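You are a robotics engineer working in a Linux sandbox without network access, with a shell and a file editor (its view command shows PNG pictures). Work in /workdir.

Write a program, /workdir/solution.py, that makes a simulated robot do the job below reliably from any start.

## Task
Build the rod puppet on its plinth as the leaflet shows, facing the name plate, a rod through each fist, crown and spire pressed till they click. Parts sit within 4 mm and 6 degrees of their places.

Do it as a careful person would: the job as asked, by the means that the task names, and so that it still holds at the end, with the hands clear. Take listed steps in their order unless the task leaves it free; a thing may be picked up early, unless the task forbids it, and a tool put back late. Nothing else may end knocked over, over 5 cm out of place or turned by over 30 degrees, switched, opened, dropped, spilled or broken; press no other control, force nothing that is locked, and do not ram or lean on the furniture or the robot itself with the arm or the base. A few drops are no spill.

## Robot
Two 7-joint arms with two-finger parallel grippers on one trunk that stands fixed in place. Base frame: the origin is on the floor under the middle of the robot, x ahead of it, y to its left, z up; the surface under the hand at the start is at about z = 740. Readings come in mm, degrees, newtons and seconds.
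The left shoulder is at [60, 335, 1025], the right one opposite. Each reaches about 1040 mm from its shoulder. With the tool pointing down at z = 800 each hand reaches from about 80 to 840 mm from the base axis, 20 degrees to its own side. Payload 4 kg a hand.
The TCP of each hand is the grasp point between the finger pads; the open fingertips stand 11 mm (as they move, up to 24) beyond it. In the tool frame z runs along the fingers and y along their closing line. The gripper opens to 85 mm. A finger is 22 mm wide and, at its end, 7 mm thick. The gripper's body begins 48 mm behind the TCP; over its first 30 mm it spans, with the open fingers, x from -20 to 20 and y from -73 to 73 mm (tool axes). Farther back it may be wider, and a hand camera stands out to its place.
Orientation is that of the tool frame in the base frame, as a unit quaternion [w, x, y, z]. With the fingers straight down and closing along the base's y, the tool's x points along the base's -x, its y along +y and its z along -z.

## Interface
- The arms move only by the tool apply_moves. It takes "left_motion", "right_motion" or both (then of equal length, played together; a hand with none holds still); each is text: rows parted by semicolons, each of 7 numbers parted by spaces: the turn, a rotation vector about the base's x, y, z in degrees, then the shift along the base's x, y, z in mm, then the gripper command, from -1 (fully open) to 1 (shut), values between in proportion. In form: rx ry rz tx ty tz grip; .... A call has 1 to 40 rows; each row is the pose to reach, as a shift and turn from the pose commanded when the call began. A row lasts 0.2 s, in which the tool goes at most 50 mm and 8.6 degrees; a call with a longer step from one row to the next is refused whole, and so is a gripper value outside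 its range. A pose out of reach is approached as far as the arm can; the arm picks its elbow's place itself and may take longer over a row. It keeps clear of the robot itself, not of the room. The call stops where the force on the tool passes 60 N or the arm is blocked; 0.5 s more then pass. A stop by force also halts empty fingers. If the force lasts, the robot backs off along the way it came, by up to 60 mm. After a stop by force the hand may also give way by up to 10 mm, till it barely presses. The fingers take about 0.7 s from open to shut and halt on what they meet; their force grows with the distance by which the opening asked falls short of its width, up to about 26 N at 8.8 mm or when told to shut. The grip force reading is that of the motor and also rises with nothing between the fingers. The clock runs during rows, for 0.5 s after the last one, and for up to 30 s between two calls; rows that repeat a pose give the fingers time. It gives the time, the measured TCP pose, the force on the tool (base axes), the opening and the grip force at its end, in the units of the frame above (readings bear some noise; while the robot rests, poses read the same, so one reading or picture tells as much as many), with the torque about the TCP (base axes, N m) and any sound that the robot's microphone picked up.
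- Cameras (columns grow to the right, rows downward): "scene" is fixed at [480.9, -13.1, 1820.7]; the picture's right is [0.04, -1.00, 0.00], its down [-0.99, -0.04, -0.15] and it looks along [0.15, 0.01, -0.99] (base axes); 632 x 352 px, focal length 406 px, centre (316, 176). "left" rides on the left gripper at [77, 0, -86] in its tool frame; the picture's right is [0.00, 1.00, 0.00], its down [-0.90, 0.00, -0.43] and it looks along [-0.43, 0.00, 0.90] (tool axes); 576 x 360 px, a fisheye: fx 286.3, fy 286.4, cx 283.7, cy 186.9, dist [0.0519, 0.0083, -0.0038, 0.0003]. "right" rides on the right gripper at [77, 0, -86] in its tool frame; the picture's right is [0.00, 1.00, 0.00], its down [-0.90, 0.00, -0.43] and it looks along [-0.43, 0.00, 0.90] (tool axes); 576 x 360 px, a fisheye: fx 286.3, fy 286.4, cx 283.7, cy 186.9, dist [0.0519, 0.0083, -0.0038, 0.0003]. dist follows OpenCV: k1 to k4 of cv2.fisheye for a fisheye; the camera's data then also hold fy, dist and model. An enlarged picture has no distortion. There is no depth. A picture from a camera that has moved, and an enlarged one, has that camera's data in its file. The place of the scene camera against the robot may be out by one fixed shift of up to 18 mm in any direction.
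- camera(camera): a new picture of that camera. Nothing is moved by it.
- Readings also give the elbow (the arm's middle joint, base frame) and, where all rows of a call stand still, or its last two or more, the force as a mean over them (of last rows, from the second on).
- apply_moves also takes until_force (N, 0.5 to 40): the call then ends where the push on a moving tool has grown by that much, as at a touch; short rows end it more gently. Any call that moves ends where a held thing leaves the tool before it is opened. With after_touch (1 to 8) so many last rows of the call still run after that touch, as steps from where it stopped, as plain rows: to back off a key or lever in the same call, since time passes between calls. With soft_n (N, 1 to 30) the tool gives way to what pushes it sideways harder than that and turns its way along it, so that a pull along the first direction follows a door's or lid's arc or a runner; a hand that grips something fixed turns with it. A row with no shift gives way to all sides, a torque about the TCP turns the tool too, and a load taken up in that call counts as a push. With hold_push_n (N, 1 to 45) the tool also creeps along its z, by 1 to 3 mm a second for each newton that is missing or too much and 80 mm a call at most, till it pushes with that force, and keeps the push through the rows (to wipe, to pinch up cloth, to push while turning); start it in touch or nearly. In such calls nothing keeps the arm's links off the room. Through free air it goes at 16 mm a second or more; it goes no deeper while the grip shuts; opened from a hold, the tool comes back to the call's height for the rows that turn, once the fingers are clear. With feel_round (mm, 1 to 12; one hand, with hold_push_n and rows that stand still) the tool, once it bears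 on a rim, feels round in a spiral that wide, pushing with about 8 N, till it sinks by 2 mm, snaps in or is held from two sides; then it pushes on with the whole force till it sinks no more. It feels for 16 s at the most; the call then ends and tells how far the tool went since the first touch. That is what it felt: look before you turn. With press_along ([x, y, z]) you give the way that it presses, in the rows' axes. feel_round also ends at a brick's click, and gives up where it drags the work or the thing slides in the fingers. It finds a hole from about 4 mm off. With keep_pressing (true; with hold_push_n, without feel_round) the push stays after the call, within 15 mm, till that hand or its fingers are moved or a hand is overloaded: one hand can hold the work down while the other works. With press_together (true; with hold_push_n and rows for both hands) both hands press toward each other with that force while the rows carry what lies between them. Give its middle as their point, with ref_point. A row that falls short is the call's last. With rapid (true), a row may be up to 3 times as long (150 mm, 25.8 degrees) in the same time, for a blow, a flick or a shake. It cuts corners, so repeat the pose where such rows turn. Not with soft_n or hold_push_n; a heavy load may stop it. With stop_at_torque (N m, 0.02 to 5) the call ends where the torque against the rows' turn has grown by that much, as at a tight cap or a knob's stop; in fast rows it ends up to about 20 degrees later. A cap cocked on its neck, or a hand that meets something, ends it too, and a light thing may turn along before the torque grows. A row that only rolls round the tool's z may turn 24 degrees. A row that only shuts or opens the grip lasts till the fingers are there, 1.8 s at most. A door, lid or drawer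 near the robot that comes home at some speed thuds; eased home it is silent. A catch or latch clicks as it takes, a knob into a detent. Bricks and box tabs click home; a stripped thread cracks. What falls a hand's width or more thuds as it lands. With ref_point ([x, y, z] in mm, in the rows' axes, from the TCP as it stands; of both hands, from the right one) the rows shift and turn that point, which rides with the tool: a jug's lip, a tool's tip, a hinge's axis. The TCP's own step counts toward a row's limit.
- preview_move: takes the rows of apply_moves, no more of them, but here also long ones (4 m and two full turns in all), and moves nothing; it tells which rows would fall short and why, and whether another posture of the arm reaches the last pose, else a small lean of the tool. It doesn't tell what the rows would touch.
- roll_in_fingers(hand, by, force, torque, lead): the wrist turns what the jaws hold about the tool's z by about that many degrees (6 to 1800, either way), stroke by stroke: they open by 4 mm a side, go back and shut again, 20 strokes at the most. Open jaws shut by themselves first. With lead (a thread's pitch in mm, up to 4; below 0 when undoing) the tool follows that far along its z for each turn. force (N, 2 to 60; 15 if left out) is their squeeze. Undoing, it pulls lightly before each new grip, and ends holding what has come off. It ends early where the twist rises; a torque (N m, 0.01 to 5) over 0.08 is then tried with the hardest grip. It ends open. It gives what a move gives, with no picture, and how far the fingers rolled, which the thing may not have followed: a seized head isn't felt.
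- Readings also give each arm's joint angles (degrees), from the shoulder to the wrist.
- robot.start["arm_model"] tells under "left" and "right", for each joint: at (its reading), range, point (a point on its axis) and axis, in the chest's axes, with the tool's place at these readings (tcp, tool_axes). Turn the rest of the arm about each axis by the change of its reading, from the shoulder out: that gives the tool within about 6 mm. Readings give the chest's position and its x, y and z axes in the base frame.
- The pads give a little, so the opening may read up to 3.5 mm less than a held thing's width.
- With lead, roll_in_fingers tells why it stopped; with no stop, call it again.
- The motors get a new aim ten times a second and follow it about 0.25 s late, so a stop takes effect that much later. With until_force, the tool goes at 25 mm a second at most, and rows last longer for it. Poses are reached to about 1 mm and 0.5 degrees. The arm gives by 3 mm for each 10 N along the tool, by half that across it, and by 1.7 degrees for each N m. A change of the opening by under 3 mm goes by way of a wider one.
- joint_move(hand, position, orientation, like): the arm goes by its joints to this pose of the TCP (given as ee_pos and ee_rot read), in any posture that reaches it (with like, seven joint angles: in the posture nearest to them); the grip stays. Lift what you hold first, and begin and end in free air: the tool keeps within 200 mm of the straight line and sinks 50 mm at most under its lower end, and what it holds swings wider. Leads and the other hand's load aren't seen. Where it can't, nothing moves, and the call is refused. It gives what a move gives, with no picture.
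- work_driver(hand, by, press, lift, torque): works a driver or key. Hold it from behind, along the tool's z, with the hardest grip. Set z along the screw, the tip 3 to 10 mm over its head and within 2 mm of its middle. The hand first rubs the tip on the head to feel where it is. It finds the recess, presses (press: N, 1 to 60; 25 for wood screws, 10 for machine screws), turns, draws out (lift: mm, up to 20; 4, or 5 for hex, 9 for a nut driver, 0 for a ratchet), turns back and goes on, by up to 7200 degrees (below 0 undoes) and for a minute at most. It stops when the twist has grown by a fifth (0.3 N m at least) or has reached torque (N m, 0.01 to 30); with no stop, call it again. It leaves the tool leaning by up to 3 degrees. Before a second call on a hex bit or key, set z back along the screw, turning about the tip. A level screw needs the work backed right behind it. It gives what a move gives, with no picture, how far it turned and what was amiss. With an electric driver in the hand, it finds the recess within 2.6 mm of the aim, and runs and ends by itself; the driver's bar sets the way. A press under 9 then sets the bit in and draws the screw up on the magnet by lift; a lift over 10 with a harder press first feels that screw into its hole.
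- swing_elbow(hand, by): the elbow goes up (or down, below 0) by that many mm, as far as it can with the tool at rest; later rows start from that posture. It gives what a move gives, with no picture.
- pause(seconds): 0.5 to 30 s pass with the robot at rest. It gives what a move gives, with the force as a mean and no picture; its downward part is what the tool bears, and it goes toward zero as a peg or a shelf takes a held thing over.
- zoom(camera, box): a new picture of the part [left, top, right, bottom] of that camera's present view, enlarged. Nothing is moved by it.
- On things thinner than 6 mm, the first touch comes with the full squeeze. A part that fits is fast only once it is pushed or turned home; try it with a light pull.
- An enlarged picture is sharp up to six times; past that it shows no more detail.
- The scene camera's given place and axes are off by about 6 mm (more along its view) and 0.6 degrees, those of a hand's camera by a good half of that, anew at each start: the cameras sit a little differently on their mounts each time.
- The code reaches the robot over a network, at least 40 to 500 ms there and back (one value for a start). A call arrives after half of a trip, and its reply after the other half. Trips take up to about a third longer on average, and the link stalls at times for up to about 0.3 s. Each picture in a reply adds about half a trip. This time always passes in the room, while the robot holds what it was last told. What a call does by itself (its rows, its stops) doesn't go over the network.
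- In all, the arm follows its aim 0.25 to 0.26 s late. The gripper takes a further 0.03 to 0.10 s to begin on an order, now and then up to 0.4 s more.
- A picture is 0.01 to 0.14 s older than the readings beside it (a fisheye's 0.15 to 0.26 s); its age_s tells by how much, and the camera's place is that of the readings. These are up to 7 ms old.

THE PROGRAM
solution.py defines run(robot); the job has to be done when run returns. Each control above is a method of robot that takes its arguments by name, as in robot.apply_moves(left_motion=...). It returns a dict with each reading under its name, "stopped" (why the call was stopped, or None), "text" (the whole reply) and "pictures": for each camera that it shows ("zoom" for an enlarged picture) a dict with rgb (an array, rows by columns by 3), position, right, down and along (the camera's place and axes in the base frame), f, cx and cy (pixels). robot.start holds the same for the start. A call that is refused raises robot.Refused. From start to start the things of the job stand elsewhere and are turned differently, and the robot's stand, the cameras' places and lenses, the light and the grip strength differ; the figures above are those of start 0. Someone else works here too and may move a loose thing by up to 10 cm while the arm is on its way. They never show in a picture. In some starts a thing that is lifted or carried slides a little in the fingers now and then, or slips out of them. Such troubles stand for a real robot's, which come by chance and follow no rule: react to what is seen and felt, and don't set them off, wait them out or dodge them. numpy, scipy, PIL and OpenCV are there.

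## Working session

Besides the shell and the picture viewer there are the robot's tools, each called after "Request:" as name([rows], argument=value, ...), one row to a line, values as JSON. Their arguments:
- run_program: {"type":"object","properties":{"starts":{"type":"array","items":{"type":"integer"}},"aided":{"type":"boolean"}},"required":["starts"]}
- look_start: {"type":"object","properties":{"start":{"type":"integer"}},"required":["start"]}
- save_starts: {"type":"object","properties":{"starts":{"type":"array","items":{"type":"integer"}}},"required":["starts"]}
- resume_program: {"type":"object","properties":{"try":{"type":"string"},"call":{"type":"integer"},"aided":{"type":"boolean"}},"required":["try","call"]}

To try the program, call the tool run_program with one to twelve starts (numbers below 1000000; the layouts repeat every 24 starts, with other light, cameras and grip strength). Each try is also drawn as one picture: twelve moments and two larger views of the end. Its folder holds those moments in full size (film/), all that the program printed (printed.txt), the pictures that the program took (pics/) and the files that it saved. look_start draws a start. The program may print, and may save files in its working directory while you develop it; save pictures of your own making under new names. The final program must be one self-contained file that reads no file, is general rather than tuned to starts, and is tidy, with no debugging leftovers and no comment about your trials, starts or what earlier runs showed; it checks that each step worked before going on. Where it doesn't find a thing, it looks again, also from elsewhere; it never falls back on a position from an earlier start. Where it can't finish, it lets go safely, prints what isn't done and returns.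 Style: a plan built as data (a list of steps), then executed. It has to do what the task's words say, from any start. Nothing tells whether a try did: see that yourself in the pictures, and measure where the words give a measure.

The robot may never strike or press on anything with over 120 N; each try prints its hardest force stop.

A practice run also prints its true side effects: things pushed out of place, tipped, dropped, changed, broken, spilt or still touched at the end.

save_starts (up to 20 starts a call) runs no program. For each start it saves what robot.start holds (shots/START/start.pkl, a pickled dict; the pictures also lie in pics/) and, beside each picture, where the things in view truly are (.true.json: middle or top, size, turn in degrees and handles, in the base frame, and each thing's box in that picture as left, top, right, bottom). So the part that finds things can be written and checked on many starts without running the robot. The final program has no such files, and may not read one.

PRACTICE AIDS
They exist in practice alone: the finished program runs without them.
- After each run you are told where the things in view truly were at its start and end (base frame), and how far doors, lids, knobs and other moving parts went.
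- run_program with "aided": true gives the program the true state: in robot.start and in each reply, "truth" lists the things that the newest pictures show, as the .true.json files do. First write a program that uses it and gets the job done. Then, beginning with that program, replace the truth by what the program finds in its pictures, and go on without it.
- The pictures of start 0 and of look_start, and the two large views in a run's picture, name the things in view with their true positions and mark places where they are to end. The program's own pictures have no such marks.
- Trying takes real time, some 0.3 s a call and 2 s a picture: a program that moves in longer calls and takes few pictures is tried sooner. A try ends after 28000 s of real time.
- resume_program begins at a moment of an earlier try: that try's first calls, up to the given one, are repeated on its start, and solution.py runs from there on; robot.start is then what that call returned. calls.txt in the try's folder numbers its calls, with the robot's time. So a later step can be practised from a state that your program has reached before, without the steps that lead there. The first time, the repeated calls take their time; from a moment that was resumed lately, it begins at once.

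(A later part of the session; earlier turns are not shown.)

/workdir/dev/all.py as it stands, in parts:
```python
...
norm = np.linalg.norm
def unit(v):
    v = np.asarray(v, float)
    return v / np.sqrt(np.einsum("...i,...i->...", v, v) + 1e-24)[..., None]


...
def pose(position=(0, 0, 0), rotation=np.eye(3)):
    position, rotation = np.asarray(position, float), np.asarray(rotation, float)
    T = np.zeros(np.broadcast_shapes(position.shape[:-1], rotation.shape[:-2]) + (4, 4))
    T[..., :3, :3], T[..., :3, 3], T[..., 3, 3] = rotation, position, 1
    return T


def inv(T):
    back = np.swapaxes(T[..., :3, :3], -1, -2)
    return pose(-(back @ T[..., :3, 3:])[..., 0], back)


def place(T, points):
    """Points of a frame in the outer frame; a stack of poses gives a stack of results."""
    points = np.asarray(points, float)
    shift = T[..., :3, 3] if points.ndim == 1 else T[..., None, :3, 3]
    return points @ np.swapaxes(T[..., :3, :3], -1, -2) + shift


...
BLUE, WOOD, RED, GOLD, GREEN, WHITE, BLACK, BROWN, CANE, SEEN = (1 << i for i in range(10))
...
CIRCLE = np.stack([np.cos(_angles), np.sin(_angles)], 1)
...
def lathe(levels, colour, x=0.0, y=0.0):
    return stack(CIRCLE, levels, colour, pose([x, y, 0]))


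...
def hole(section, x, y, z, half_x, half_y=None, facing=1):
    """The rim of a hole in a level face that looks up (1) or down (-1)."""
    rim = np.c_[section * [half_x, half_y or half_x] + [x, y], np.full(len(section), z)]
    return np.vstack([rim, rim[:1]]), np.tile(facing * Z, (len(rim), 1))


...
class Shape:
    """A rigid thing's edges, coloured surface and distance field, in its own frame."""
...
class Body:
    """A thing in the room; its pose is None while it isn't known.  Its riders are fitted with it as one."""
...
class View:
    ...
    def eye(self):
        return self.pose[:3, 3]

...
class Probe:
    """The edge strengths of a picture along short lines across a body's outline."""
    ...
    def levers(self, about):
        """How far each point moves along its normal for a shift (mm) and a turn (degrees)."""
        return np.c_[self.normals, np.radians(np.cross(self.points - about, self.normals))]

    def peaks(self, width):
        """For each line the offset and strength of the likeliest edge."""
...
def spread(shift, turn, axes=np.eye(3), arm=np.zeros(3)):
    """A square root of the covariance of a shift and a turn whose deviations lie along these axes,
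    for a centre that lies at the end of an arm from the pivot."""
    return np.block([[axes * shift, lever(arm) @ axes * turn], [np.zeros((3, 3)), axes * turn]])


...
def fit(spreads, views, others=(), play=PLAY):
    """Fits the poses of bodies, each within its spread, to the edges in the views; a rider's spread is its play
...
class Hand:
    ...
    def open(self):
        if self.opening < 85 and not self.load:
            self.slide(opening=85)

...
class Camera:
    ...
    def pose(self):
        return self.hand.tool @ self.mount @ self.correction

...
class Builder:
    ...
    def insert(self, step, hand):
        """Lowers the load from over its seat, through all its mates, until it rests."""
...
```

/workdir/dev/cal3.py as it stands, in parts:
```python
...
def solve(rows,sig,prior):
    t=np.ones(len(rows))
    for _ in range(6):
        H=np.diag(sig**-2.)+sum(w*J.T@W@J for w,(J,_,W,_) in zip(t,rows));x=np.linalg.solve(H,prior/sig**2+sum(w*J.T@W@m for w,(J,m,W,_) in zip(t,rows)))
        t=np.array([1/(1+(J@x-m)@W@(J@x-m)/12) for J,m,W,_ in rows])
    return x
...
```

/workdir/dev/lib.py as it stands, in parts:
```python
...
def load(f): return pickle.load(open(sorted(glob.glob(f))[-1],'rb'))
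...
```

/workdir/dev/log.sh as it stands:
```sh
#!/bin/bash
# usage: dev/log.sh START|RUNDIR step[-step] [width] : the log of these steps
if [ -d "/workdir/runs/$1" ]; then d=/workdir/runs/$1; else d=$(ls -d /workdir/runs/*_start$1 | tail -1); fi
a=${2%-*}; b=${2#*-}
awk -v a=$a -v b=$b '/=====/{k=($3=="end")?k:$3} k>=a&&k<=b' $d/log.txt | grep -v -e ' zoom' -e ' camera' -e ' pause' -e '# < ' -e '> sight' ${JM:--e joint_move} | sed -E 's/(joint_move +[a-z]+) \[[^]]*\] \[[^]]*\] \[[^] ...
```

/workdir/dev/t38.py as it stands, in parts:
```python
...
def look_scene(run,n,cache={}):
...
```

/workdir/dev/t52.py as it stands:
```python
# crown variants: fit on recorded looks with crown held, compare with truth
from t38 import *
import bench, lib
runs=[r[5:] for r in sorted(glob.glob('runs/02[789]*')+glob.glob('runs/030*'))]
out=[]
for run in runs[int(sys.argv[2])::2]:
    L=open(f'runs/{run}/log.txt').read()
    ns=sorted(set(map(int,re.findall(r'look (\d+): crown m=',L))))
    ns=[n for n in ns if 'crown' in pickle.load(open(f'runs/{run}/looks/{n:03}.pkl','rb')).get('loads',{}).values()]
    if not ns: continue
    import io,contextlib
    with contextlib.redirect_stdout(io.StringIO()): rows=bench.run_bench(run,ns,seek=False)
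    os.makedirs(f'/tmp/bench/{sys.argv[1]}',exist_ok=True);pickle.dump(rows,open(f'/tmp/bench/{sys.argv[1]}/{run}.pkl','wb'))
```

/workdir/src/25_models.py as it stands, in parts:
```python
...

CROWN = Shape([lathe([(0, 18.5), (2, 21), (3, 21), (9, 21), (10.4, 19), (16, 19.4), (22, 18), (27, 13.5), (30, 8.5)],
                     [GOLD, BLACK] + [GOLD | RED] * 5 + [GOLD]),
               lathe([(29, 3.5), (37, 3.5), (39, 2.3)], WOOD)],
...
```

View /workdir/dev/t.png

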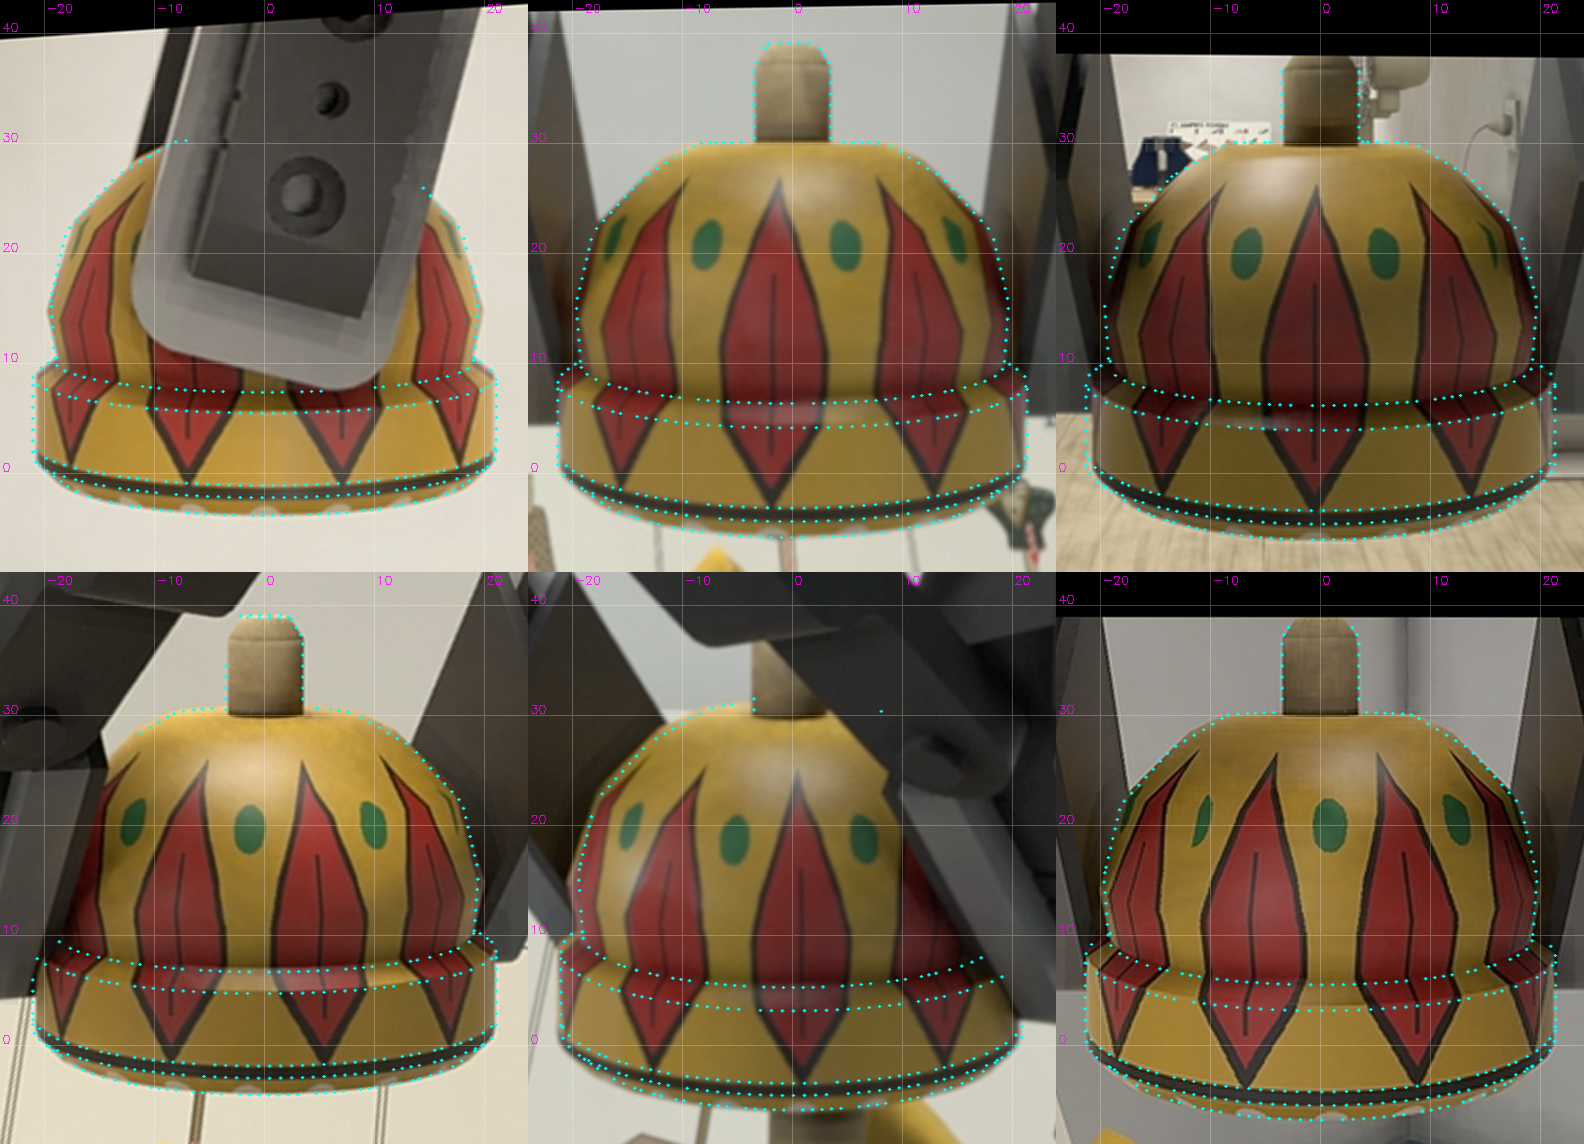

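```bash
cd /workdir && cat > dev/t56.py <<'E'
from t38 import *
keep=pickle.load(open('/tmp/crownviews.pkl','rb'));data=[]
for r,n,k in keep[:70]:
    b,V,d=look_scene(r,n);data.append((V[k],d['after']['crown']))
print([ (t['name'],t.get('size')) for t in d['truth'] if 'crown' in t['name']])
P=np.array([(0, 18.5), (2, 20.5), (3, 21), (9, 21), (10.4, 19), (16, 19.4), (22.5, 17.8), (27.5, 13), (30, 8.5),(30,3.5),(37,3.5),(39,2.3)])
for it in range(4):
    sh=Shape([lathe([tuple(p) for p in P[:9]],[GOLD, BLACK] + [GOLD | RED] * 5 + [GOLD]),lathe([(29,P[9,1]),tuple(P[10]),tuple(P[11])],WOOD)],[hole(CIRCLE, 0, 0, 0, 4.8, facing=-1)])
    H=np.eye(24)*3.;g=np.zeros(24);ms=[]
    for j in (0,5,7,18): H[j,j]=1e7
    for i,(v,T) in enumerate(data):
        x=Body('c',sh,T)
        for s in (1.5,.6)[it>0:]: f=fit({x:spread(s,s)},[v],[])[x]
        data[i]=(v,x.pose);ms.append(f.match)
        if f.match<.7: continue
        p=Probe(x,v,[x],1);o,t=p.peaks(.3);w=t/(1+(o/.3)**2)**2*p.piece/6/.15**2
        q=place(inv(x.pose),p.points);nn=p.normals@x.pose[:3,:3];zr=np.c_[q[:,2],norm(q[:,:2],axis=1)];nzr=np.c_[nn[:,2],np.sum(nn[:,:2]*unit(q[:,:2]),1)]
        D=P[1:]-P[:-1];s=np.clip(((zr[:,None]-P[:-1])*D).sum(-1)/(D*D).sum(1),0,1);k=norm(zr[:,None]-P[:-1]-s[...,None]*D,axis=-1).argmin(1);s=s[np.arange(len(k)),k]
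        A=np.zeros((len(k),12,2));A[np.arange(len(k)),k]=(1-s)[:,None]*nzr;A[np.arange(len(k)),k+1]+=s[:,None]*nzr;A=A.reshape(-1,24)
        J=p.levers(x.centre);K=np.linalg.inv(J.T@(J*w[:,None])+np.eye(6)*.1);B=A.T@(J*w[:,None])
        H+=A.T@(A*w[:,None])-B@K@B.T;g+=A.T@(o*w)-B@K@(J.T@(o*w))
    P=P+np.linalg.solve(H,g).reshape(12,2);print(np.mean(ms).round(3),P.round(2).tolist())
E
python3 dev/t56.py
```

```text
[('gilt crown', [42.0, 42.0, 39.0]), ('crown spire', [18.0, 18.0, 32.0])]
0.793 [[-0.0, 18.11], [2.04, 20.29], [3.03, 21.0], [9.16, 21.0], [10.56, 18.96], [16.19, 19.49], [22.94, 17.56], [28.2, 12.46], [30.17, 8.84], [30.0, 3.48], [37.1, 3.46], [39.12, 2.25]]
0.796 [[-0.0, 17.54], [2.32, 20.21], [3.18, 21.0], [9.41, 21.0], [10.83, 18.94], [16.35, 19.57], [23.31, 17.47], [28.67, 12.2], [30.37, 8.98], [30.0, 3.47], [37.37, 3.46], [39.4, 2.2]]
0.796 [[-0.0, 16.94], [3.15, 20.87], [3.32, 21.0], [9.62, 21.0], [11.12, 18.94], [16.39, 19.66], [23.53, 17.46], [28.93, 12.13], [30.54, 9.04], [30.0, 3.48], [37.62, 3.45], [39.69, 2.12]]
0.802 [[-0.0, 16.52], [3.35, 21.02], [3.36, 21.0], [9.69, 21.0], [11.3, 18.95], [16.23, 19.75], [23.6, 17.46], [29.04, 12.1], [30.61, 9.03], [30.0, 3.48], [37.72, 3.46], [39.91, 2.01]]
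```

```bash
cd /workdir && sed -i 's/for j in (0,5,7,18)/for j in (0,5,7,18,22,16)/; s/\[(0, 18.5), (2, 20.5), (3, 21), (9, 21), (10.4, 19), (16, 19.4), (22.5, 17.8), (27.5, 13), (30, 8.5)/[(0, 18), (2, 20), (3, 21), (9, 21), (10.5, 19), (16, 19.5), (23, 17.5), (28, 12.5), (30, 9)/' dev/t56.py && python3 dev/t56.py
```

```text
[('gilt crown', [42.0, 42.0, 39.0]), ('crown spire', [18.0, 18.0, 32.0])]
0.793 [[-0.0, 17.82], [2.33, 20.37], [2.91, 21.0], [9.09, 21.0], [10.56, 18.97], [15.99, 19.58], [23.07, 17.44], [28.39, 12.19], [30.0, 9.21], [30.0, 3.48], [37.06, 3.46], [39.0, 2.28]]
0.794 [[-0.0, 17.61], [2.79, 20.95], [2.84, 21.0], [9.14, 21.0], [10.61, 18.95], [15.83, 19.66], [23.09, 17.42], [28.47, 12.12], [30.0, 9.23], [30.0, 3.47], [37.1, 3.45], [39.0, 2.28]]
0.796 [[-0.0, 17.42], [2.84, 21.01], [2.83, 21.0], [9.16, 21.0], [10.63, 18.94], [15.53, 19.77], [23.1, 17.42], [28.49, 12.1], [30.0, 9.24], [30.0, 3.47], [37.09, 3.46], [39.0, 2.3]]
0.763 [[-0.0, 17.32], [2.81, 21.04], [2.83, 21.0], [9.11, 21.0], [10.57, 18.94], [15.17, 19.88], [23.06, 17.43], [28.48, 12.09], [30.0, 9.17], [30.0, 3.47], [37.05, 3.47], [39.0, 2.3]]
```

```bash
cd /workdir && python3 - <<'E'
import sys;sys.path.insert(0,'dev');from ed import *
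sub(M,'''CROWN = Shape([lathe([(0, 18.5), (2, 21), (3, 21), (9, 21), (10.4, 19), (16, 19.4), (22, 18), (27, 13.5), (30, 8.5)],
                     [GOLD, BLACK] + [GOLD | RED] * 5 + [GOLD]),''','''CROWN = Shape([lathe([(0, 18), (2.1, 20.2), (3, 21), (9, 21), (10.5, 19), (15.8, 19.6), (23, 17.5), (28.3, 12.3),
                      (30, 9.1)], [GOLD, BLACK] + [GOLD | RED] * 5 + [GOLD]),''')
E
time (python3 dev/t52.py cr1 0 & python3 dev/t52.py cr1 1; wait); python3 dev/bsum.py cr1 x; cat src/65_grasps.py
```

```text
cr1 old 88 xy med 1.08 >2: 23 >3: 11 | z med 0.44 >2: 5 | ang>3: 15 >6: 5 | match [0.658, 0.754] <.55: [8 4] <.65: [33  7] 
cr1 new 88 xy med 1.25 >2: 17 >3: 8 | z med 0.46 >2: 7 | ang>3: 9 >6: 5 | match [0.704, 0.744] <.55: [5 8] <.65: [19 10] slid 0 t 1.1
start138 72 crown | head [0.5, 0.73] [ 1.6  3.3 -4.2] 25 old [0.45, 0.77] [ 2.5  2.4 -3.5] 24 
start138 73 crown | head [0.53, 0.73] [ 4.3 -1.6  0.3] 23 old [0.49, 0.77] [ 5.3 -1.5  0.1] 20 
start138 74 crown | head [0.56, 0.67] [ 2.3 -1.2 -2.3] 10 old [0.52, 0.7] [ 2.4 -0.3 -2.4] 15 
start138 75 crown | head [0.4, 0.7] [ 2.6 -0.5 -3.6] 20 old [0.43, 0.7] [ 1.8 -0.5 -2.2] 26 
start138 76 crown | head [0.48, 0.77] [ 4.3  4.8 -3.4] 17 old [0.43, 0.76] [ 2.5  1.1 -3.2] 26 
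start138 77 crown | None [0.56, 0.56] [-1.6 -5.8 -0.8] 4 old [0.5, 0.5] [-2.9 -0.5 -1.1] 5 
start141 76 crown | head [0.82, 0.82] [ 1.9 -2.5 -0.8] 0 old [0.73, 0.79] [ 1.3 -2.6  0.3] 4 
start144 82 crown | head [0.56, 0.74] [-1.2  0.8 -0.5] 2 old [0.58, 0.72] [-0.3  1.6  0.9] 5 
start148 80 crown | head [0.61, 0.7] [0.7 1.4 0.2] 5 old [0.65, 0.79] [0.1 1.4 1.7] 0 
start148 81 crown | head [0.62, 0.65] [0.5 1.4 0.5] 5 old [0.72, 0.68] [-0.5  0.6  1.6] 1 
start161 92 crown | head [0.57, 0.49] [-1.3  0.5  1.5] 0 old [0.5, 0.51] [-3.5  1.4  3.4] 2 
start161 93 crown | head [0.57, 0.47] [-0.9  0.6  2.1] 0 old [0.49, 0.5] [-2.6 -1.   1.4] 2 
start161 94 crown | head [0.6, 0.48] [ 2.5 -1.3 -1.2] 0 old [0.58, 0.72] [1.  0.2 0.2] 0 
start161 95 crown | head [0.61, 0.49] [ 3.5 -2.4 -1.8] 0 old [0.55, 0.63] [1.5 0.1 1. ] 5 
start161 96 crown | head [0.63, 0.46] [ 3.  -1.7 -1.8] 0 old [0.7, 0.61] [ 0.2 -0.6  1.2] 0 
start161 97 crown | head [0.61, 0.46] [ 2.6 -1.5 -2.3] 0 old [0.74, 0.68] [-1.1  0.4  0.8] 0 
start161 98 crown | head [0.62, 0.45] [ 2.7 -1.2 -2. ] 0 old [0.75, 0.58] [ 0.1 -0.1  1.3] 0 
start161 99 crown | head [0.54, 0.44] [-0.2 -3.3 -2.7] 0 old [0.68, 0.45] [ 0.7 -0.1  0.9] 0 
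start197 91 crown | head [0.72, 0.78] [ 1.9 -1.5 -0.6] 1 old [0.64, 0.77] [ 2.4 -1.8  0. ] 1 

# ------------------------------------------------------------------------------------------ grasps

FINGER_PLAY, BACK_OFF, LIFT = 10.0, 65.0, 65.0
BACKING = (0, 8, 20, 40, BACK_OFF)
HANDOVER_COST = 6.0
LENS_ROOM = (77, 0, -86, 36)


def across(point, direction, cost=0.0):
    """A place to pinch a part along one direction."""
    return np.array(point, float), [direction], cost


def around(point, axis, cost=0.0, ways=6):
    """A place to pinch a part along so many directions square to an axis."""
    axis = unit(axis)
    return np.array(point, float), rot(np.outer(np.arange(ways) * 180 / ways, axis)) @ (Z if axis[1] else Y), cost


def squarely(point, axis, cost=0.0):
    """A place where a limb twists in the fingers unless they meet its flat sides."""
    return around(point, axis, cost, 2)


PINCHES = {
    CENTRE_ROD: [across((0, 0, z), Y, cost) for z, cost in ((200, 0), (160, 0), (112, 0), (70, 1))],
    HAND_ROD: [across((0, 0, z), Y, cost) for z, cost in ((189, 0), (150, 1), (110, 1))],
    SKIRT: [across((0, 0, z), Y) for z in (80, 55)],
    BELT: [across((0, 0, 7), Y), across((0, 0, 9.5), Y), across((14, 0, 7), Z, 1)],
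    COLLAR: [*(across((0, 0, z), Y) for z in (5, 7, 9.3)), across((9, 0, 5), Z, 2)],
    TORSO: [across((0, 0, 47), X, 0.5), around((0, 0, 6), Z, 0.5), across((0, 0, 45), Y), across((0, 29, 33), X, 1),
            across((22, 0, 44), Y, 1.5), across((-22, 0, 44), Y, 1.5)],
    WING: [across((0, 0, -8), X, 4), *(across((x, 0, z), Y) for x, z in ((0, 72), (27, 48), (-27, 48), (0, 45)))],
    HEAD: [around((0, 0, 44), Z), around((0, 0, 6), Z, 1), around((0, 0, 62), Z, 2)],
    UPPER_ARM: [squarely((2, 0, 4.4), X), squarely((13, 0, 3.4), X), squarely((22.2, 0, -14), Z, 0.5),
                squarely((25.5, 0, -28), (-5.5, 0, 21), 0.5), squarely((44, 0, -38), Z, 0.5),
                across((44, 0, -38), Z, 1), across((0, 0, -9), Y, 2)],
    FOREARM: [squarely((0, -20, 6.5), Y), squarely((0, 0, 6.5), Z), squarely((0, -50, 6.5), Z, 0.5),
              across((0, -50, 6.5), Z, 4)],
    CROWN: [across((0, 0, z), Y, cost) for z, cost in ((4, 0), (5.5, 0), (12, 2), (15, 2), (22.5, 2))],
    SPIRE: [across((0, 0, 5), Y), across((0, 0, 7), Y), across((0, 0, 9.3), Y), across((0, 0, 17), Y, 3)],
    BODY_TRAY: [around((85, 42, 48), Z)],
    LIMB_TRAY: [around((x, 62, 45), Z) for x in (-85, -20)] + [around((38, y, 58), Z) for y in (45, -35)],
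}
LIMBS = (UPPER_ARM, FOREARM)


def backed(tools, distances):
    """For each tool pose, the poses so far back along the fingers."""
    return tools[..., None, :, :] @ pose(np.outer(distances, -Z))


def raised(tools, heights):
    return pose(np.outer(heights, Z)) @ tools[..., None, :, :]


def finger_room(ways, openings, bodies, bounded=True):
    """The least clearance of the gripper along each way, a row of tool poses."""
    openings, free = np.broadcast_to(np.rint(np.minimum(openings, 85)), len(ways)), np.full(len(ways), 10.0)
    for k in range(ways.shape[1]):
        for opening in np.unique(openings[free > 0]):
            rows = np.flatnonzero((openings == opening) & (free > 0))
            spheres = moved(ways[rows, k], gripper(opening))
            free[rows] = np.minimum(free[rows], clearance(spheres, bodies, 10.0, bounded))
    return free


def pinches(shape, site, frames, pads, cost):
    """The grasps of a shape round a site, with the tool turned in these ways and its fingertips so far
    beyond and beside the site, at which the pads meet it face to face.  The cost is one for all, or one
    for each way."""
    skin = np.vstack([shape.surface[0][:3000], shape.edges[0]]) - site
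    x, y, z = np.moveaxis((skin[norm(skin, axis=1) < 50] @ frames).astype(np.float32), -1, 0)
    weight = (shape.surface[0].mean(0) - site) @ frames
    for depth, side in pads:
        under = np.array([(abs(x - side) < 11 + k) & (abs(z - depth + 18.5) < 18.5 + k) for k in (-3.5, 0, 2)])
        reach = np.array([np.where(under, way, -99).max(-1) for way in (y, -y)])
        high, low, slope = reach[0, 1], -reach[1, 1], (np.diff(reach, axis=1) / [[3.5], [2]]).max((0, 1))
        contacts = under[1] & np.array([y > high[:, None] - 0.4, y < low[:, None] + 0.4])
        spots = np.array([np.sum(contacts * v, -1) / (contacts.sum(-1) + 1e-9) for v in (x, z)])
        off, (aside, ahead), width = norm(spots[:, 0] - spots[:, 1], axis=0), spots.mean(1), high - low
        bite = depth - np.where(contacts, z, depth).min(-1).max(0)
        costs = (cost + off / 3 + 3 * slope + abs(aside - side) / 8 + np.clip(9 - depth + ahead, 0, None) / 4
                 + np.clip(8 - bite, 0, None) ** 2 / 3 + np.hypot(weight[:, 0] - aside, weight[:, 2] - ahead) / 60)
        for k in np.flatnonzero((off < np.clip(width / 6, 3, 6)) & (slope < 0.45) & (width > 4) & (width < 78)):
            tcp = site + frames[k] @ [side, (high[k] + low[k]) / 2, depth - finger_end(width[k])]
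            yield pose(tcp, frames[k]), width[k], costs[k]


def usable(shape, found):
    """The tool poses, openings and costs of the grasps, each either way round, that leave the fingers
    room and keep the part away from the palm and the lens."""
    tools, widths, costs = map(np.array, zip(*found))
    tools, widths, costs = np.vstack([tools, tools * [-1, -1, 1, 1]]), np.tile(widths, 2), np.tile(costs, 2)
    alone, spheres = [Body("", shape, np.eye(4))], gripper(85)
    shy = np.vstack([spheres[(spheres[:, 2] < -55) & (abs(spheres[:, 1]) < 30)], LENS_ROOM])
    clear = finger_room(backed(tools, [0, 10, 25]), widths + FINGER_PLAY, alone, False) > 1.5
    clear[clear] = clearance(moved(tools[clear], shy), alone, 10.0, False) > 6
    return tools[clear], widths[clear], costs[clear]


@lru_cache(maxsize=None)
def grasps(shape):
    """Tool poses in a part's frame at which it can be held well, their openings and costs."""
    found, pads = [], ((3, 0), (5, 0), (11, 0), (19, 0), (6, 6), (6, -6))
    for site, closings, cost in PINCHES[shape]:
        for closing in closings:
            frames = rot(np.outer(np.arange(0, 360, 15), closing)) @ axes_from(closing, X if closing[2] > 0.9 else Z)
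            found += pinches(shape, site, frames[..., [1, 2, 0]], pads, cost)
    return usable(shape, found)


@lru_cache(maxsize=8)
def level_grasps(shape, up):
    """The grasps of a shape, and more that come from above with level fingertips when it lies this way up."""
    up = unit(up)
    exact = [np.cross(np.cross(ways[0], ways[-1]), up) if len(ways) > 1 else ways[0] for _, ways, _ in PINCHES[shape]]
    closings = unit([*heading(np.arange(0, 180, 10)) @ axes_from(up, [0.6, 0.48, 0.64]).T,
                     *(way for way in exact if norm(way) > 0.1 and abs(unit(way) @ up) < 0.2)])
    frames = axes_from(np.cross(closings, np.cross(closings, up)), closings)
    frames = (frames[:, None] @ rot(np.outer([0, 12, -12, 27, -27], Y))).reshape(-1, 3, 3)
    pads = list(itertools.product((3.5, 5.5, 11), (0, 4, -4, 8, -8)))
    found = []
    for site, ways, _ in PINCHES[shape]:
        skew = np.degrees(np.arccos(np.clip(abs(frames[:, :, 1] @ np.transpose(ways)).max(1), 0, 1))) * (shape in LIMBS)
        found += pinches(shape, site, frames, pads, 1.0 + np.clip(skew - 8, 0, None) / 4)
    return tuple(map(np.concatenate, zip(grasps(shape), usable(shape, found)))) if found else grasps(shape)


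def grasps_for(part):
    up = part.pose[2, :3]
    return grasps(part.shape) if part.shape.round or up[2] > 0.98 else level_grasps(part.shape, tuple(up.round(2)))


def spins(shape):
    """The turns that leave a shape as it is."""
    return pose(rotation=rot(np.outer(np.arange(0, 360, 15 if shape.round else 360), Z)))


def way_costs(hand, ways, heights, widths, bodies):
    """What it costs a hand to follow each way.  The fingers are shut on the part at these heights over
    the way's middle pose, and a little open as they back off from it."""
    rows = np.flatnonzero(hand.reaches(ways))
    free = finger_room(raised(ways[rows, 1], heights), widths[rows], bodies)
    rows, free = rows[free > 1], free[free > 1]
    free = np.minimum(free, finger_room(backed(ways[rows, 1], BACKING), widths[rows] + FINGER_PLAY, bodies))
    rows, free = rows[free > 1], free[free > 1]
    costs = np.full(len(ways), np.inf)
    for some in np.array_split(np.arange(len(rows)), len(rows) // 500 + 1):
        if len(some):
            costs[rows[some]] = hand.efforts(ways[rows[some]])[0].min(1) + 4 * np.clip(1 - free[some] / 6, 0, 1) ** 2
    return costs


def pick_ways(hand, part, lift, tools, widths, bodies):
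    """For each grasp and each of the part's spins: the way to pick the part up, and its cost."""
    level = pose(rotation=rot(Z * math.degrees(math.atan2(part.pose[2, 1], part.pose[2, 0])) * part.shape.round))
    at = (part.pose @ level @ spins(part.shape) @ tools[:, None]).reshape(-1, 4, 4)
    ways = np.stack([backed(at, [BACK_OFF])[:, 0], at, shifted(at, lift * Z)], 1)
    costs = way_costs(hand, ways, [0, 8, 20, 40] if lift else [-2],
                      np.repeat(widths, len(at) // len(tools)), [b for b in bodies if b is not part])
    return ways.reshape(len(tools), -1, 3, 4, 4), costs.reshape(len(tools), -1)


def place_ways(hand, shape, seat, rise, tools, widths, bodies):
    """For each grasp and each of the part's spins: the way to lower it onto its seat, and its cost."""
    at = (seat @ spins(shape) @ tools[:, None]).reshape(-1, 4, 4)
    ways = np.stack([shifted(at, rise * Z), at, backed(at, [BACK_OFF])[:, 0]], 1)
    costs = way_costs(hand, ways, np.linspace(-1, rise, int(rise / 15) + 2),
                      np.repeat(widths, len(at) // len(tools)), bodies)
    return ways.reshape(len(tools), -1, 3, 4, 4), costs.reshape(len(tools), -1)


def shortlist(tools, costs, most, spacing=1.0):
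    """The cheapest grasps that differ clearly from each other."""
    order, best = np.argsort(costs)[:np.isfinite(costs).sum()], []
    while len(order) and len(best) < most:
        best.append(order[0])
        order = order[norm((tools[order] - tools[order[0]])[:, :3] / [0.45, 0.45, 0.45, 7], axis=(1, 2)) > spacing]
    return np.array(best, int)


def sharing_costs(tool, width, tools, widths, least=5):
    """What it costs to take a part by each of these grasps while another hand holds it."""
    giver = np.vstack([moved(tool, gripper(round(width))),
                       moved(backed(tool, [0, 15]), gripper(round(min(85, width + FINGER_PLAY)))).reshape(-1, 4)])
    free = np.array([apart(moved(backed(T, [0, 15, 40]), gripper(round(min(85, w + FINGER_PLAY)))), giver).min()
                     if np.dot(T[:3, 2], tool[:3, 2]) < 0.35 else 0 for T, w in zip(tools, widths)])
    return np.where(free > least, 3 * np.clip(1 - free / 20, 0, 1) ** 2 + tools[:, :3, 2] @ tool[:3, 2] + 1, np.inf)


def passing_costs(tools, widths, *takings):
    """What it costs to go on from each of these grasps by one of the other hand's takings."""
    return HANDOVER_COST + np.array([np.min(sharing_costs(tool, width, *takings[:2]) + takings[2], initial=np.inf)
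                                     for tool, width in zip(tools, widths)])
real	1m10.102s
user	1m42.851s
sys	0m1.875s
```

```bash
cd /workdir && cat dev/v.py dev/t42.py; dev/log.sh 028_start161 13 200 | grep -v "^ *zoom" | grep -E "look|>|doesn|attempt" | cut -c1-190 | head -60
```

```text
# usage: v.py RUN LOOK [before|after] [views]   draws a recorded look
from lib import *
def cams_of(run):
    return scene_cams(run)[0]
def draw(run,n,which='after',pick=None,size=400,out='dev/t.png',cols=4,names=None):
    run=run if '/' in run else (f'runs/{run}' if '_' in run else rundir(run))
    cams={k:Cam0(k) for k in('left','right')}
    for c in cams.values(): c.colour_table=np.full((64,64,64),1023,np.uint16)
    V,B,d=get_look(run,n,cams)
    if which=='after':
        for k,T in d.get('after',{}).items(): B[k].pose=T
    bodies=[B[k] for k in names or d.get('after',{})] if which!='none' else []
    ims=[]
    for v in (V if pick is None else [V[i] for i in pick]):
        v.rgb=(255*(v.rgb/255.)**.7).astype('u1')
        im=overlay(v,bodies,[b for b in B.values() if b not in bodies]);k=size/max(im.shape[:2]);im=cv2.resize(im,None,fx=k,fy=k,interpolation=cv2.INTER_AREA)
        if v.pose[2,1]>0: im=im[::-1,::-1]
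        c=np.zeros((size,size,3),'u1');c[:im.shape[0],:im.shape[1]]=im;cv2.putText(c,v.camera.name,(4,14),0,.5,(255,0,255));ims.append(c)
    cols=min(cols,len(ims));ims+=[ims[0]*0]*(-len(ims)%cols)
    cv2.imwrite(out,np.vstack([np.hstack(ims[i:i+cols]) for i in range(0,len(ims),cols)])[...,::-1])
if __name__=='__main__':
    a=sys.argv;draw(a[1],int(a[2]),a[3] if len(a)>3 else 'after',[int(i) for i in a[4].split(',')] if len(a)>4 else None,size=int(a[5]) if len(a)>5 else 340)
from t38 import *
def over(run,n,name,picks,size=600,cols=2,refit=True):
    b,V,d=look_scene(run,n);x=b.bodies[name];ims=[]
    for k in picks:
        v=V[k];x.pose=d['after'][name]
        f=fit({x:spread([1.5]*3,[1,1,1]) if refit else spread(.01,.01)},[v],b.scene.known)[x];print(k,f'{f.match:.2f} {f.length:.0f}',truth(d,x),norm(v.eye-x.centre).round())
        p=Probe(x,v,b.scene.known,1.5);o,t=p.peaks(.6);q=p.pixels;m=(q.min(0)+q.max(0))/2;h=max(q.max(0)-q.min(0))/2*1.15+6
        im=cv2.resize(cv2.getRectSubPix((255*(v.rgb/255.)**.75).astype('u1'),(int(2*h),int(2*h)),tuple(m.tolist())),(size,size),interpolation=cv2.INTER_CUBIC)
        for a,oo,tt in zip((q-m+int(2*h)/2)*size/int(2*h),o,t): cv2.circle(im,tuple(a.astype(int).tolist()),2,(0,255,255) if tt*(abs(oo)<.3+1.5*p.blur)>.5 else (255,0,0),-1)
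        ims.append(im)
    ims+=[ims[0]*0]*(-len(ims)%cols)
    cv2.imwrite('dev/t.png',np.vstack([np.hstack(ims[i:i+cols]) for i in range(0,len(ims),cols)])[...,::-1])
if __name__=='__main__':
    a=sys.argv;over(a[1],int(a[2]),a[3],[int(i) for i in a[4].split(',')],size=int(a[5]),cols=3)
> pickings crown
> watch left
1219 2420s mv L 2r 0 0 0 0 0 0 -1 -> [623.7,-36.4,1047.9] [0.7,-0.7,0.3] 85.3 
look 91: crown m=0.68 L=437 d=[2.1 0.7 -0.5] r=[0.7 0.6 -1.2] E=[1.8 -1.4 -0.9] tilt 1/0
> grip right crown
1228 2436s mv R 6r 0.7 0.6 -1.2 -0.6 5.5 -24.4 -0.1 -> [492.9,-296.8,813.3] [-0.2,-0.1,0.4] 49.1 
1229 2438s mv R 8r 0 0 0 -4 7.5 -30.8 -0.1 5 -> [488.3,-290,781.8] [-0.3,0.2,-0.3] 49.1 
1230 2440s mv R 5r 0 0 0 -1.1 2.3 -7.5 -0.1 5 -> [486.9,-287.6,775] [-0.4,0.1,-0.3] 49.1 
1231 2441s mv R 2r 0 0 0 0 0 0 1 -> [487.1,-287.6,775.3] [-0.3,0.1,-0.1] 39.3 
1232 2444s mv R 12r 0 0 0 0 0 65 1 -> [488.1,-287.4,839.8] [-0.5,-0.6,0] 39.3 
> fit_part crown right
> watch left
> enter crown right head
look 92: crown m=0.50 L=731 d=[-0.2 0.6 -0.5] r=[1.1 2.6 0.5] E=[-1.3 -0.4 -0.3] tilt 3/1
look 92: head m=0.51 L=967 d=[0.5 -2 -1.2] r=[0.9 -0.4 1.7] E=[2.3 -1.8 -3.7] yaw+6 tilt 1/0
1241 2467s mv R 2r 0 0 0 0 0 0 1 10 -> [654.1,-57.9,1086.8] [-0.5,1,-0.4] 39.3 
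> recover
> fit_part crown right
> watch left
> enter crown right head
look 93: crown m=0.49 L=751 d=[0.3 -0.7 -0.3] r=[3 -0.2 0.8] E=[-0.2 -3.3 -0.8] tilt 5/3
look 93: head m=0.50 L=956 d=[1 -2.8 0.4] r=[0.8 -0.1 2 ] E=[2.4 -2.3 -2.2] yaw+8 tilt 1/0
look 93: plinth m=0.93 L=1106 d=[-0.2 -0.3 1.6] r=[0.1 -0.1 0 ] E=[1.2 -0.7 -1 ] yaw+0 tilt 0/0
1248 2478s mv R 2r 0 0 0 0 0 0 1 10 -> [653.9,-58.2,1087] [0.1,-0.1,-0.3] 39.3 
> recover
> fit_part crown right
> watch left
> enter crown right head
look 94: crown m=0.58 L=661 d=[3 5.1 2.1] r=[1.4 -7.3 0.9] E=[2.4 1.8 1.5] tilt 7/7
look 94: head m=0.72 L=987 d=[0.5 1.5 2.3] r=[-0.6 0.1 -1.8] E=[1.4 1.6 1.3] yaw+6 tilt 1/0
look 94: plinth m=0.93 L=859 d=[-0.4 -0.4 2.3] r=[-0.3 0.1 -0 ] E=[0.8 -1.1 1.3] yaw+0 tilt 0/0
1256 2496s mv R 10r -1.7 7.3 0 -0.6 -2.5 -25.1 1 4 -> [651.5,-58.2,1064.3] [-0.1,-0.6,-0.8] 39.3 
look 95: crown m=0.55 L=641 d=[-0.1 0.3 0.2] r=[-3 2.2 -0.1] E=[2.8 1 1.3] tilt 4/9
look 95: head m=0.63 L=750 d=[0.5 0.3 -0.9] r=[-0.3 0.3 -3 ] E=[1.3 0.9 0.4] yaw+3 tilt 0/0
1262 2501s mv R 4r 3.1 -2.1 0 -0.3 -1.2 -8.6 1 4 -> [650.7,-58.8,1055.2] [0.2,-0.2,-0.9] 39.3 
look 96: crown m=0.70 L=633 d=[0 -0.1 0.3] r=[-4.6 1.5 -0 ] E=[2.6 1.4 1.9] tilt 5/5
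look 96: head m=0.61 L=646 d=[1.2 1 -0.1] r=[0.2 -0.6 1.6] E=[2.4 2 0.7] yaw+5 tilt 1/0
1268 2506s mv R 3r 4.4 -1.8 0 0.4 -0.4 -0.3 1 4 -> [650.6,-59.7,1055.5] [0.9,0.9,-0.9] 39.3 
look 97: crown m=0.74 L=627 d=[-0 0.8 -0.1] r=[-1.1 0.4 0.6] E=[2 2.3 1.3] tilt 1/1
look 97: head m=0.68 L=671 d=[1.4 0.3 -0.4] r=[-0.9 -1.4 -2.6] E=[3.2 1.8 0.5] yaw+2 tilt 2/0
1274 2511s mv R 2r 1.3 -0.1 0 0.7 -0.3 -0.6 1 4 -> [651.9,-59,1055.7] [0.2,0.4,0.5] 39.3 
1275 2512s mv R 5r 0.3 0.2 0 -0.1 -0.4 -3.5 1 4 -> [653,-59.8,1051.4] [0.7,-1,0.1] 39.3 
1277 2516s mv R 12r -0.3 -0.2 0.1 -0.7 0 -5.9 1 4 -> [651.8,-59.4,1050.9] [-0.1,-0.2,1.3] 39.3 TOUCH 7
1279 2518s mv R 3r -0.3 -0.2 0.1 -0.6 0 3.3 1 -> [650.8,-59.6,1053.9] [-0.3,0.7,-0.8] 39.3 
look 98: crown m=0.75 L=629 d=[0.5 0.2 -0.5] r=[-0.4 0.2 0.2] E=[2.7 2.7 1.4] tilt 1/1
look 98: head m=0.58 L=662 d=[0.8 0.7 -0.6] r=[0.4 -0.6 3.4] E=[2.6 2.8 0.1] yaw+5 tilt 1/0
> watch left
look 99: crown m=0.68 L=1401 d=[-0.1 -0 -0.1] r=[-0.1 0.3 -0.5] E=[2.6 2.7 1.3] tilt 1/1
look 99: head m=0.45 L=1614 d=[0 0 0] r=[0 0 0] E=[2 2.8 0.4] yaw+5 tilt 0/0
1291 2539s mv R 9r 0 0 0 0 0 35 1 10 -> [651,-58.3,1090] [-0.8,0.4,0.7] 39.3 
> recover
look 100: torso m=0.76 L=5125 d=[0.1 -0 -0.2] r=[-0.4 0 -0.4] E=[-1.4 2.1 -0.2] yaw-1 tilt 1/0
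look 101: wing m=0.83 L=1410 d=[-0.2 -0.1 0.3] r=[0.1 -0.2 -0 ] E=[-1.6 0.6 0.4] yaw0 tilt 1/0
look 102: left upper arm m=0.78 L=1419 d=[-0.1 -0.1 -0.6] r=[-0.4 1 0.9] E=[-1.6 1.8 1.2] yaw+2 tilt 4/4
look 103: right upper arm m=0.83 L=1736 d=[-0 -0.2 -0.1] r=[0.9 0.5 0.4] E=[-0.4 1.3 0.4] yaw+1 tilt 3/4
look 104: left forearm m=0.85 L=830 d=[-0.1 -0.3 0.4] r=[-0.1 -0.4 0 ] E=[0.8 1.4 -1.1] yaw+1 tilt 7/6
look 105: right forearm m=0.81 L=967 d=[0.1 -0.3 0.6] r=[-0.4 -0.6 -0.1] E=[-0.2 0.3 1.2] yaw+0 tilt 6/6
look 106: head m=0.83 L=1133 d=[-0.1 0.3 0.3] r=[-0.9 -0.2 1.8] E=[-1.8 2.4 0.4] yaw+7 tilt 1/0
look 107: MISSED [('collar','E=[-1 2.3 0.6] tilt 0/0')]
> recover
```

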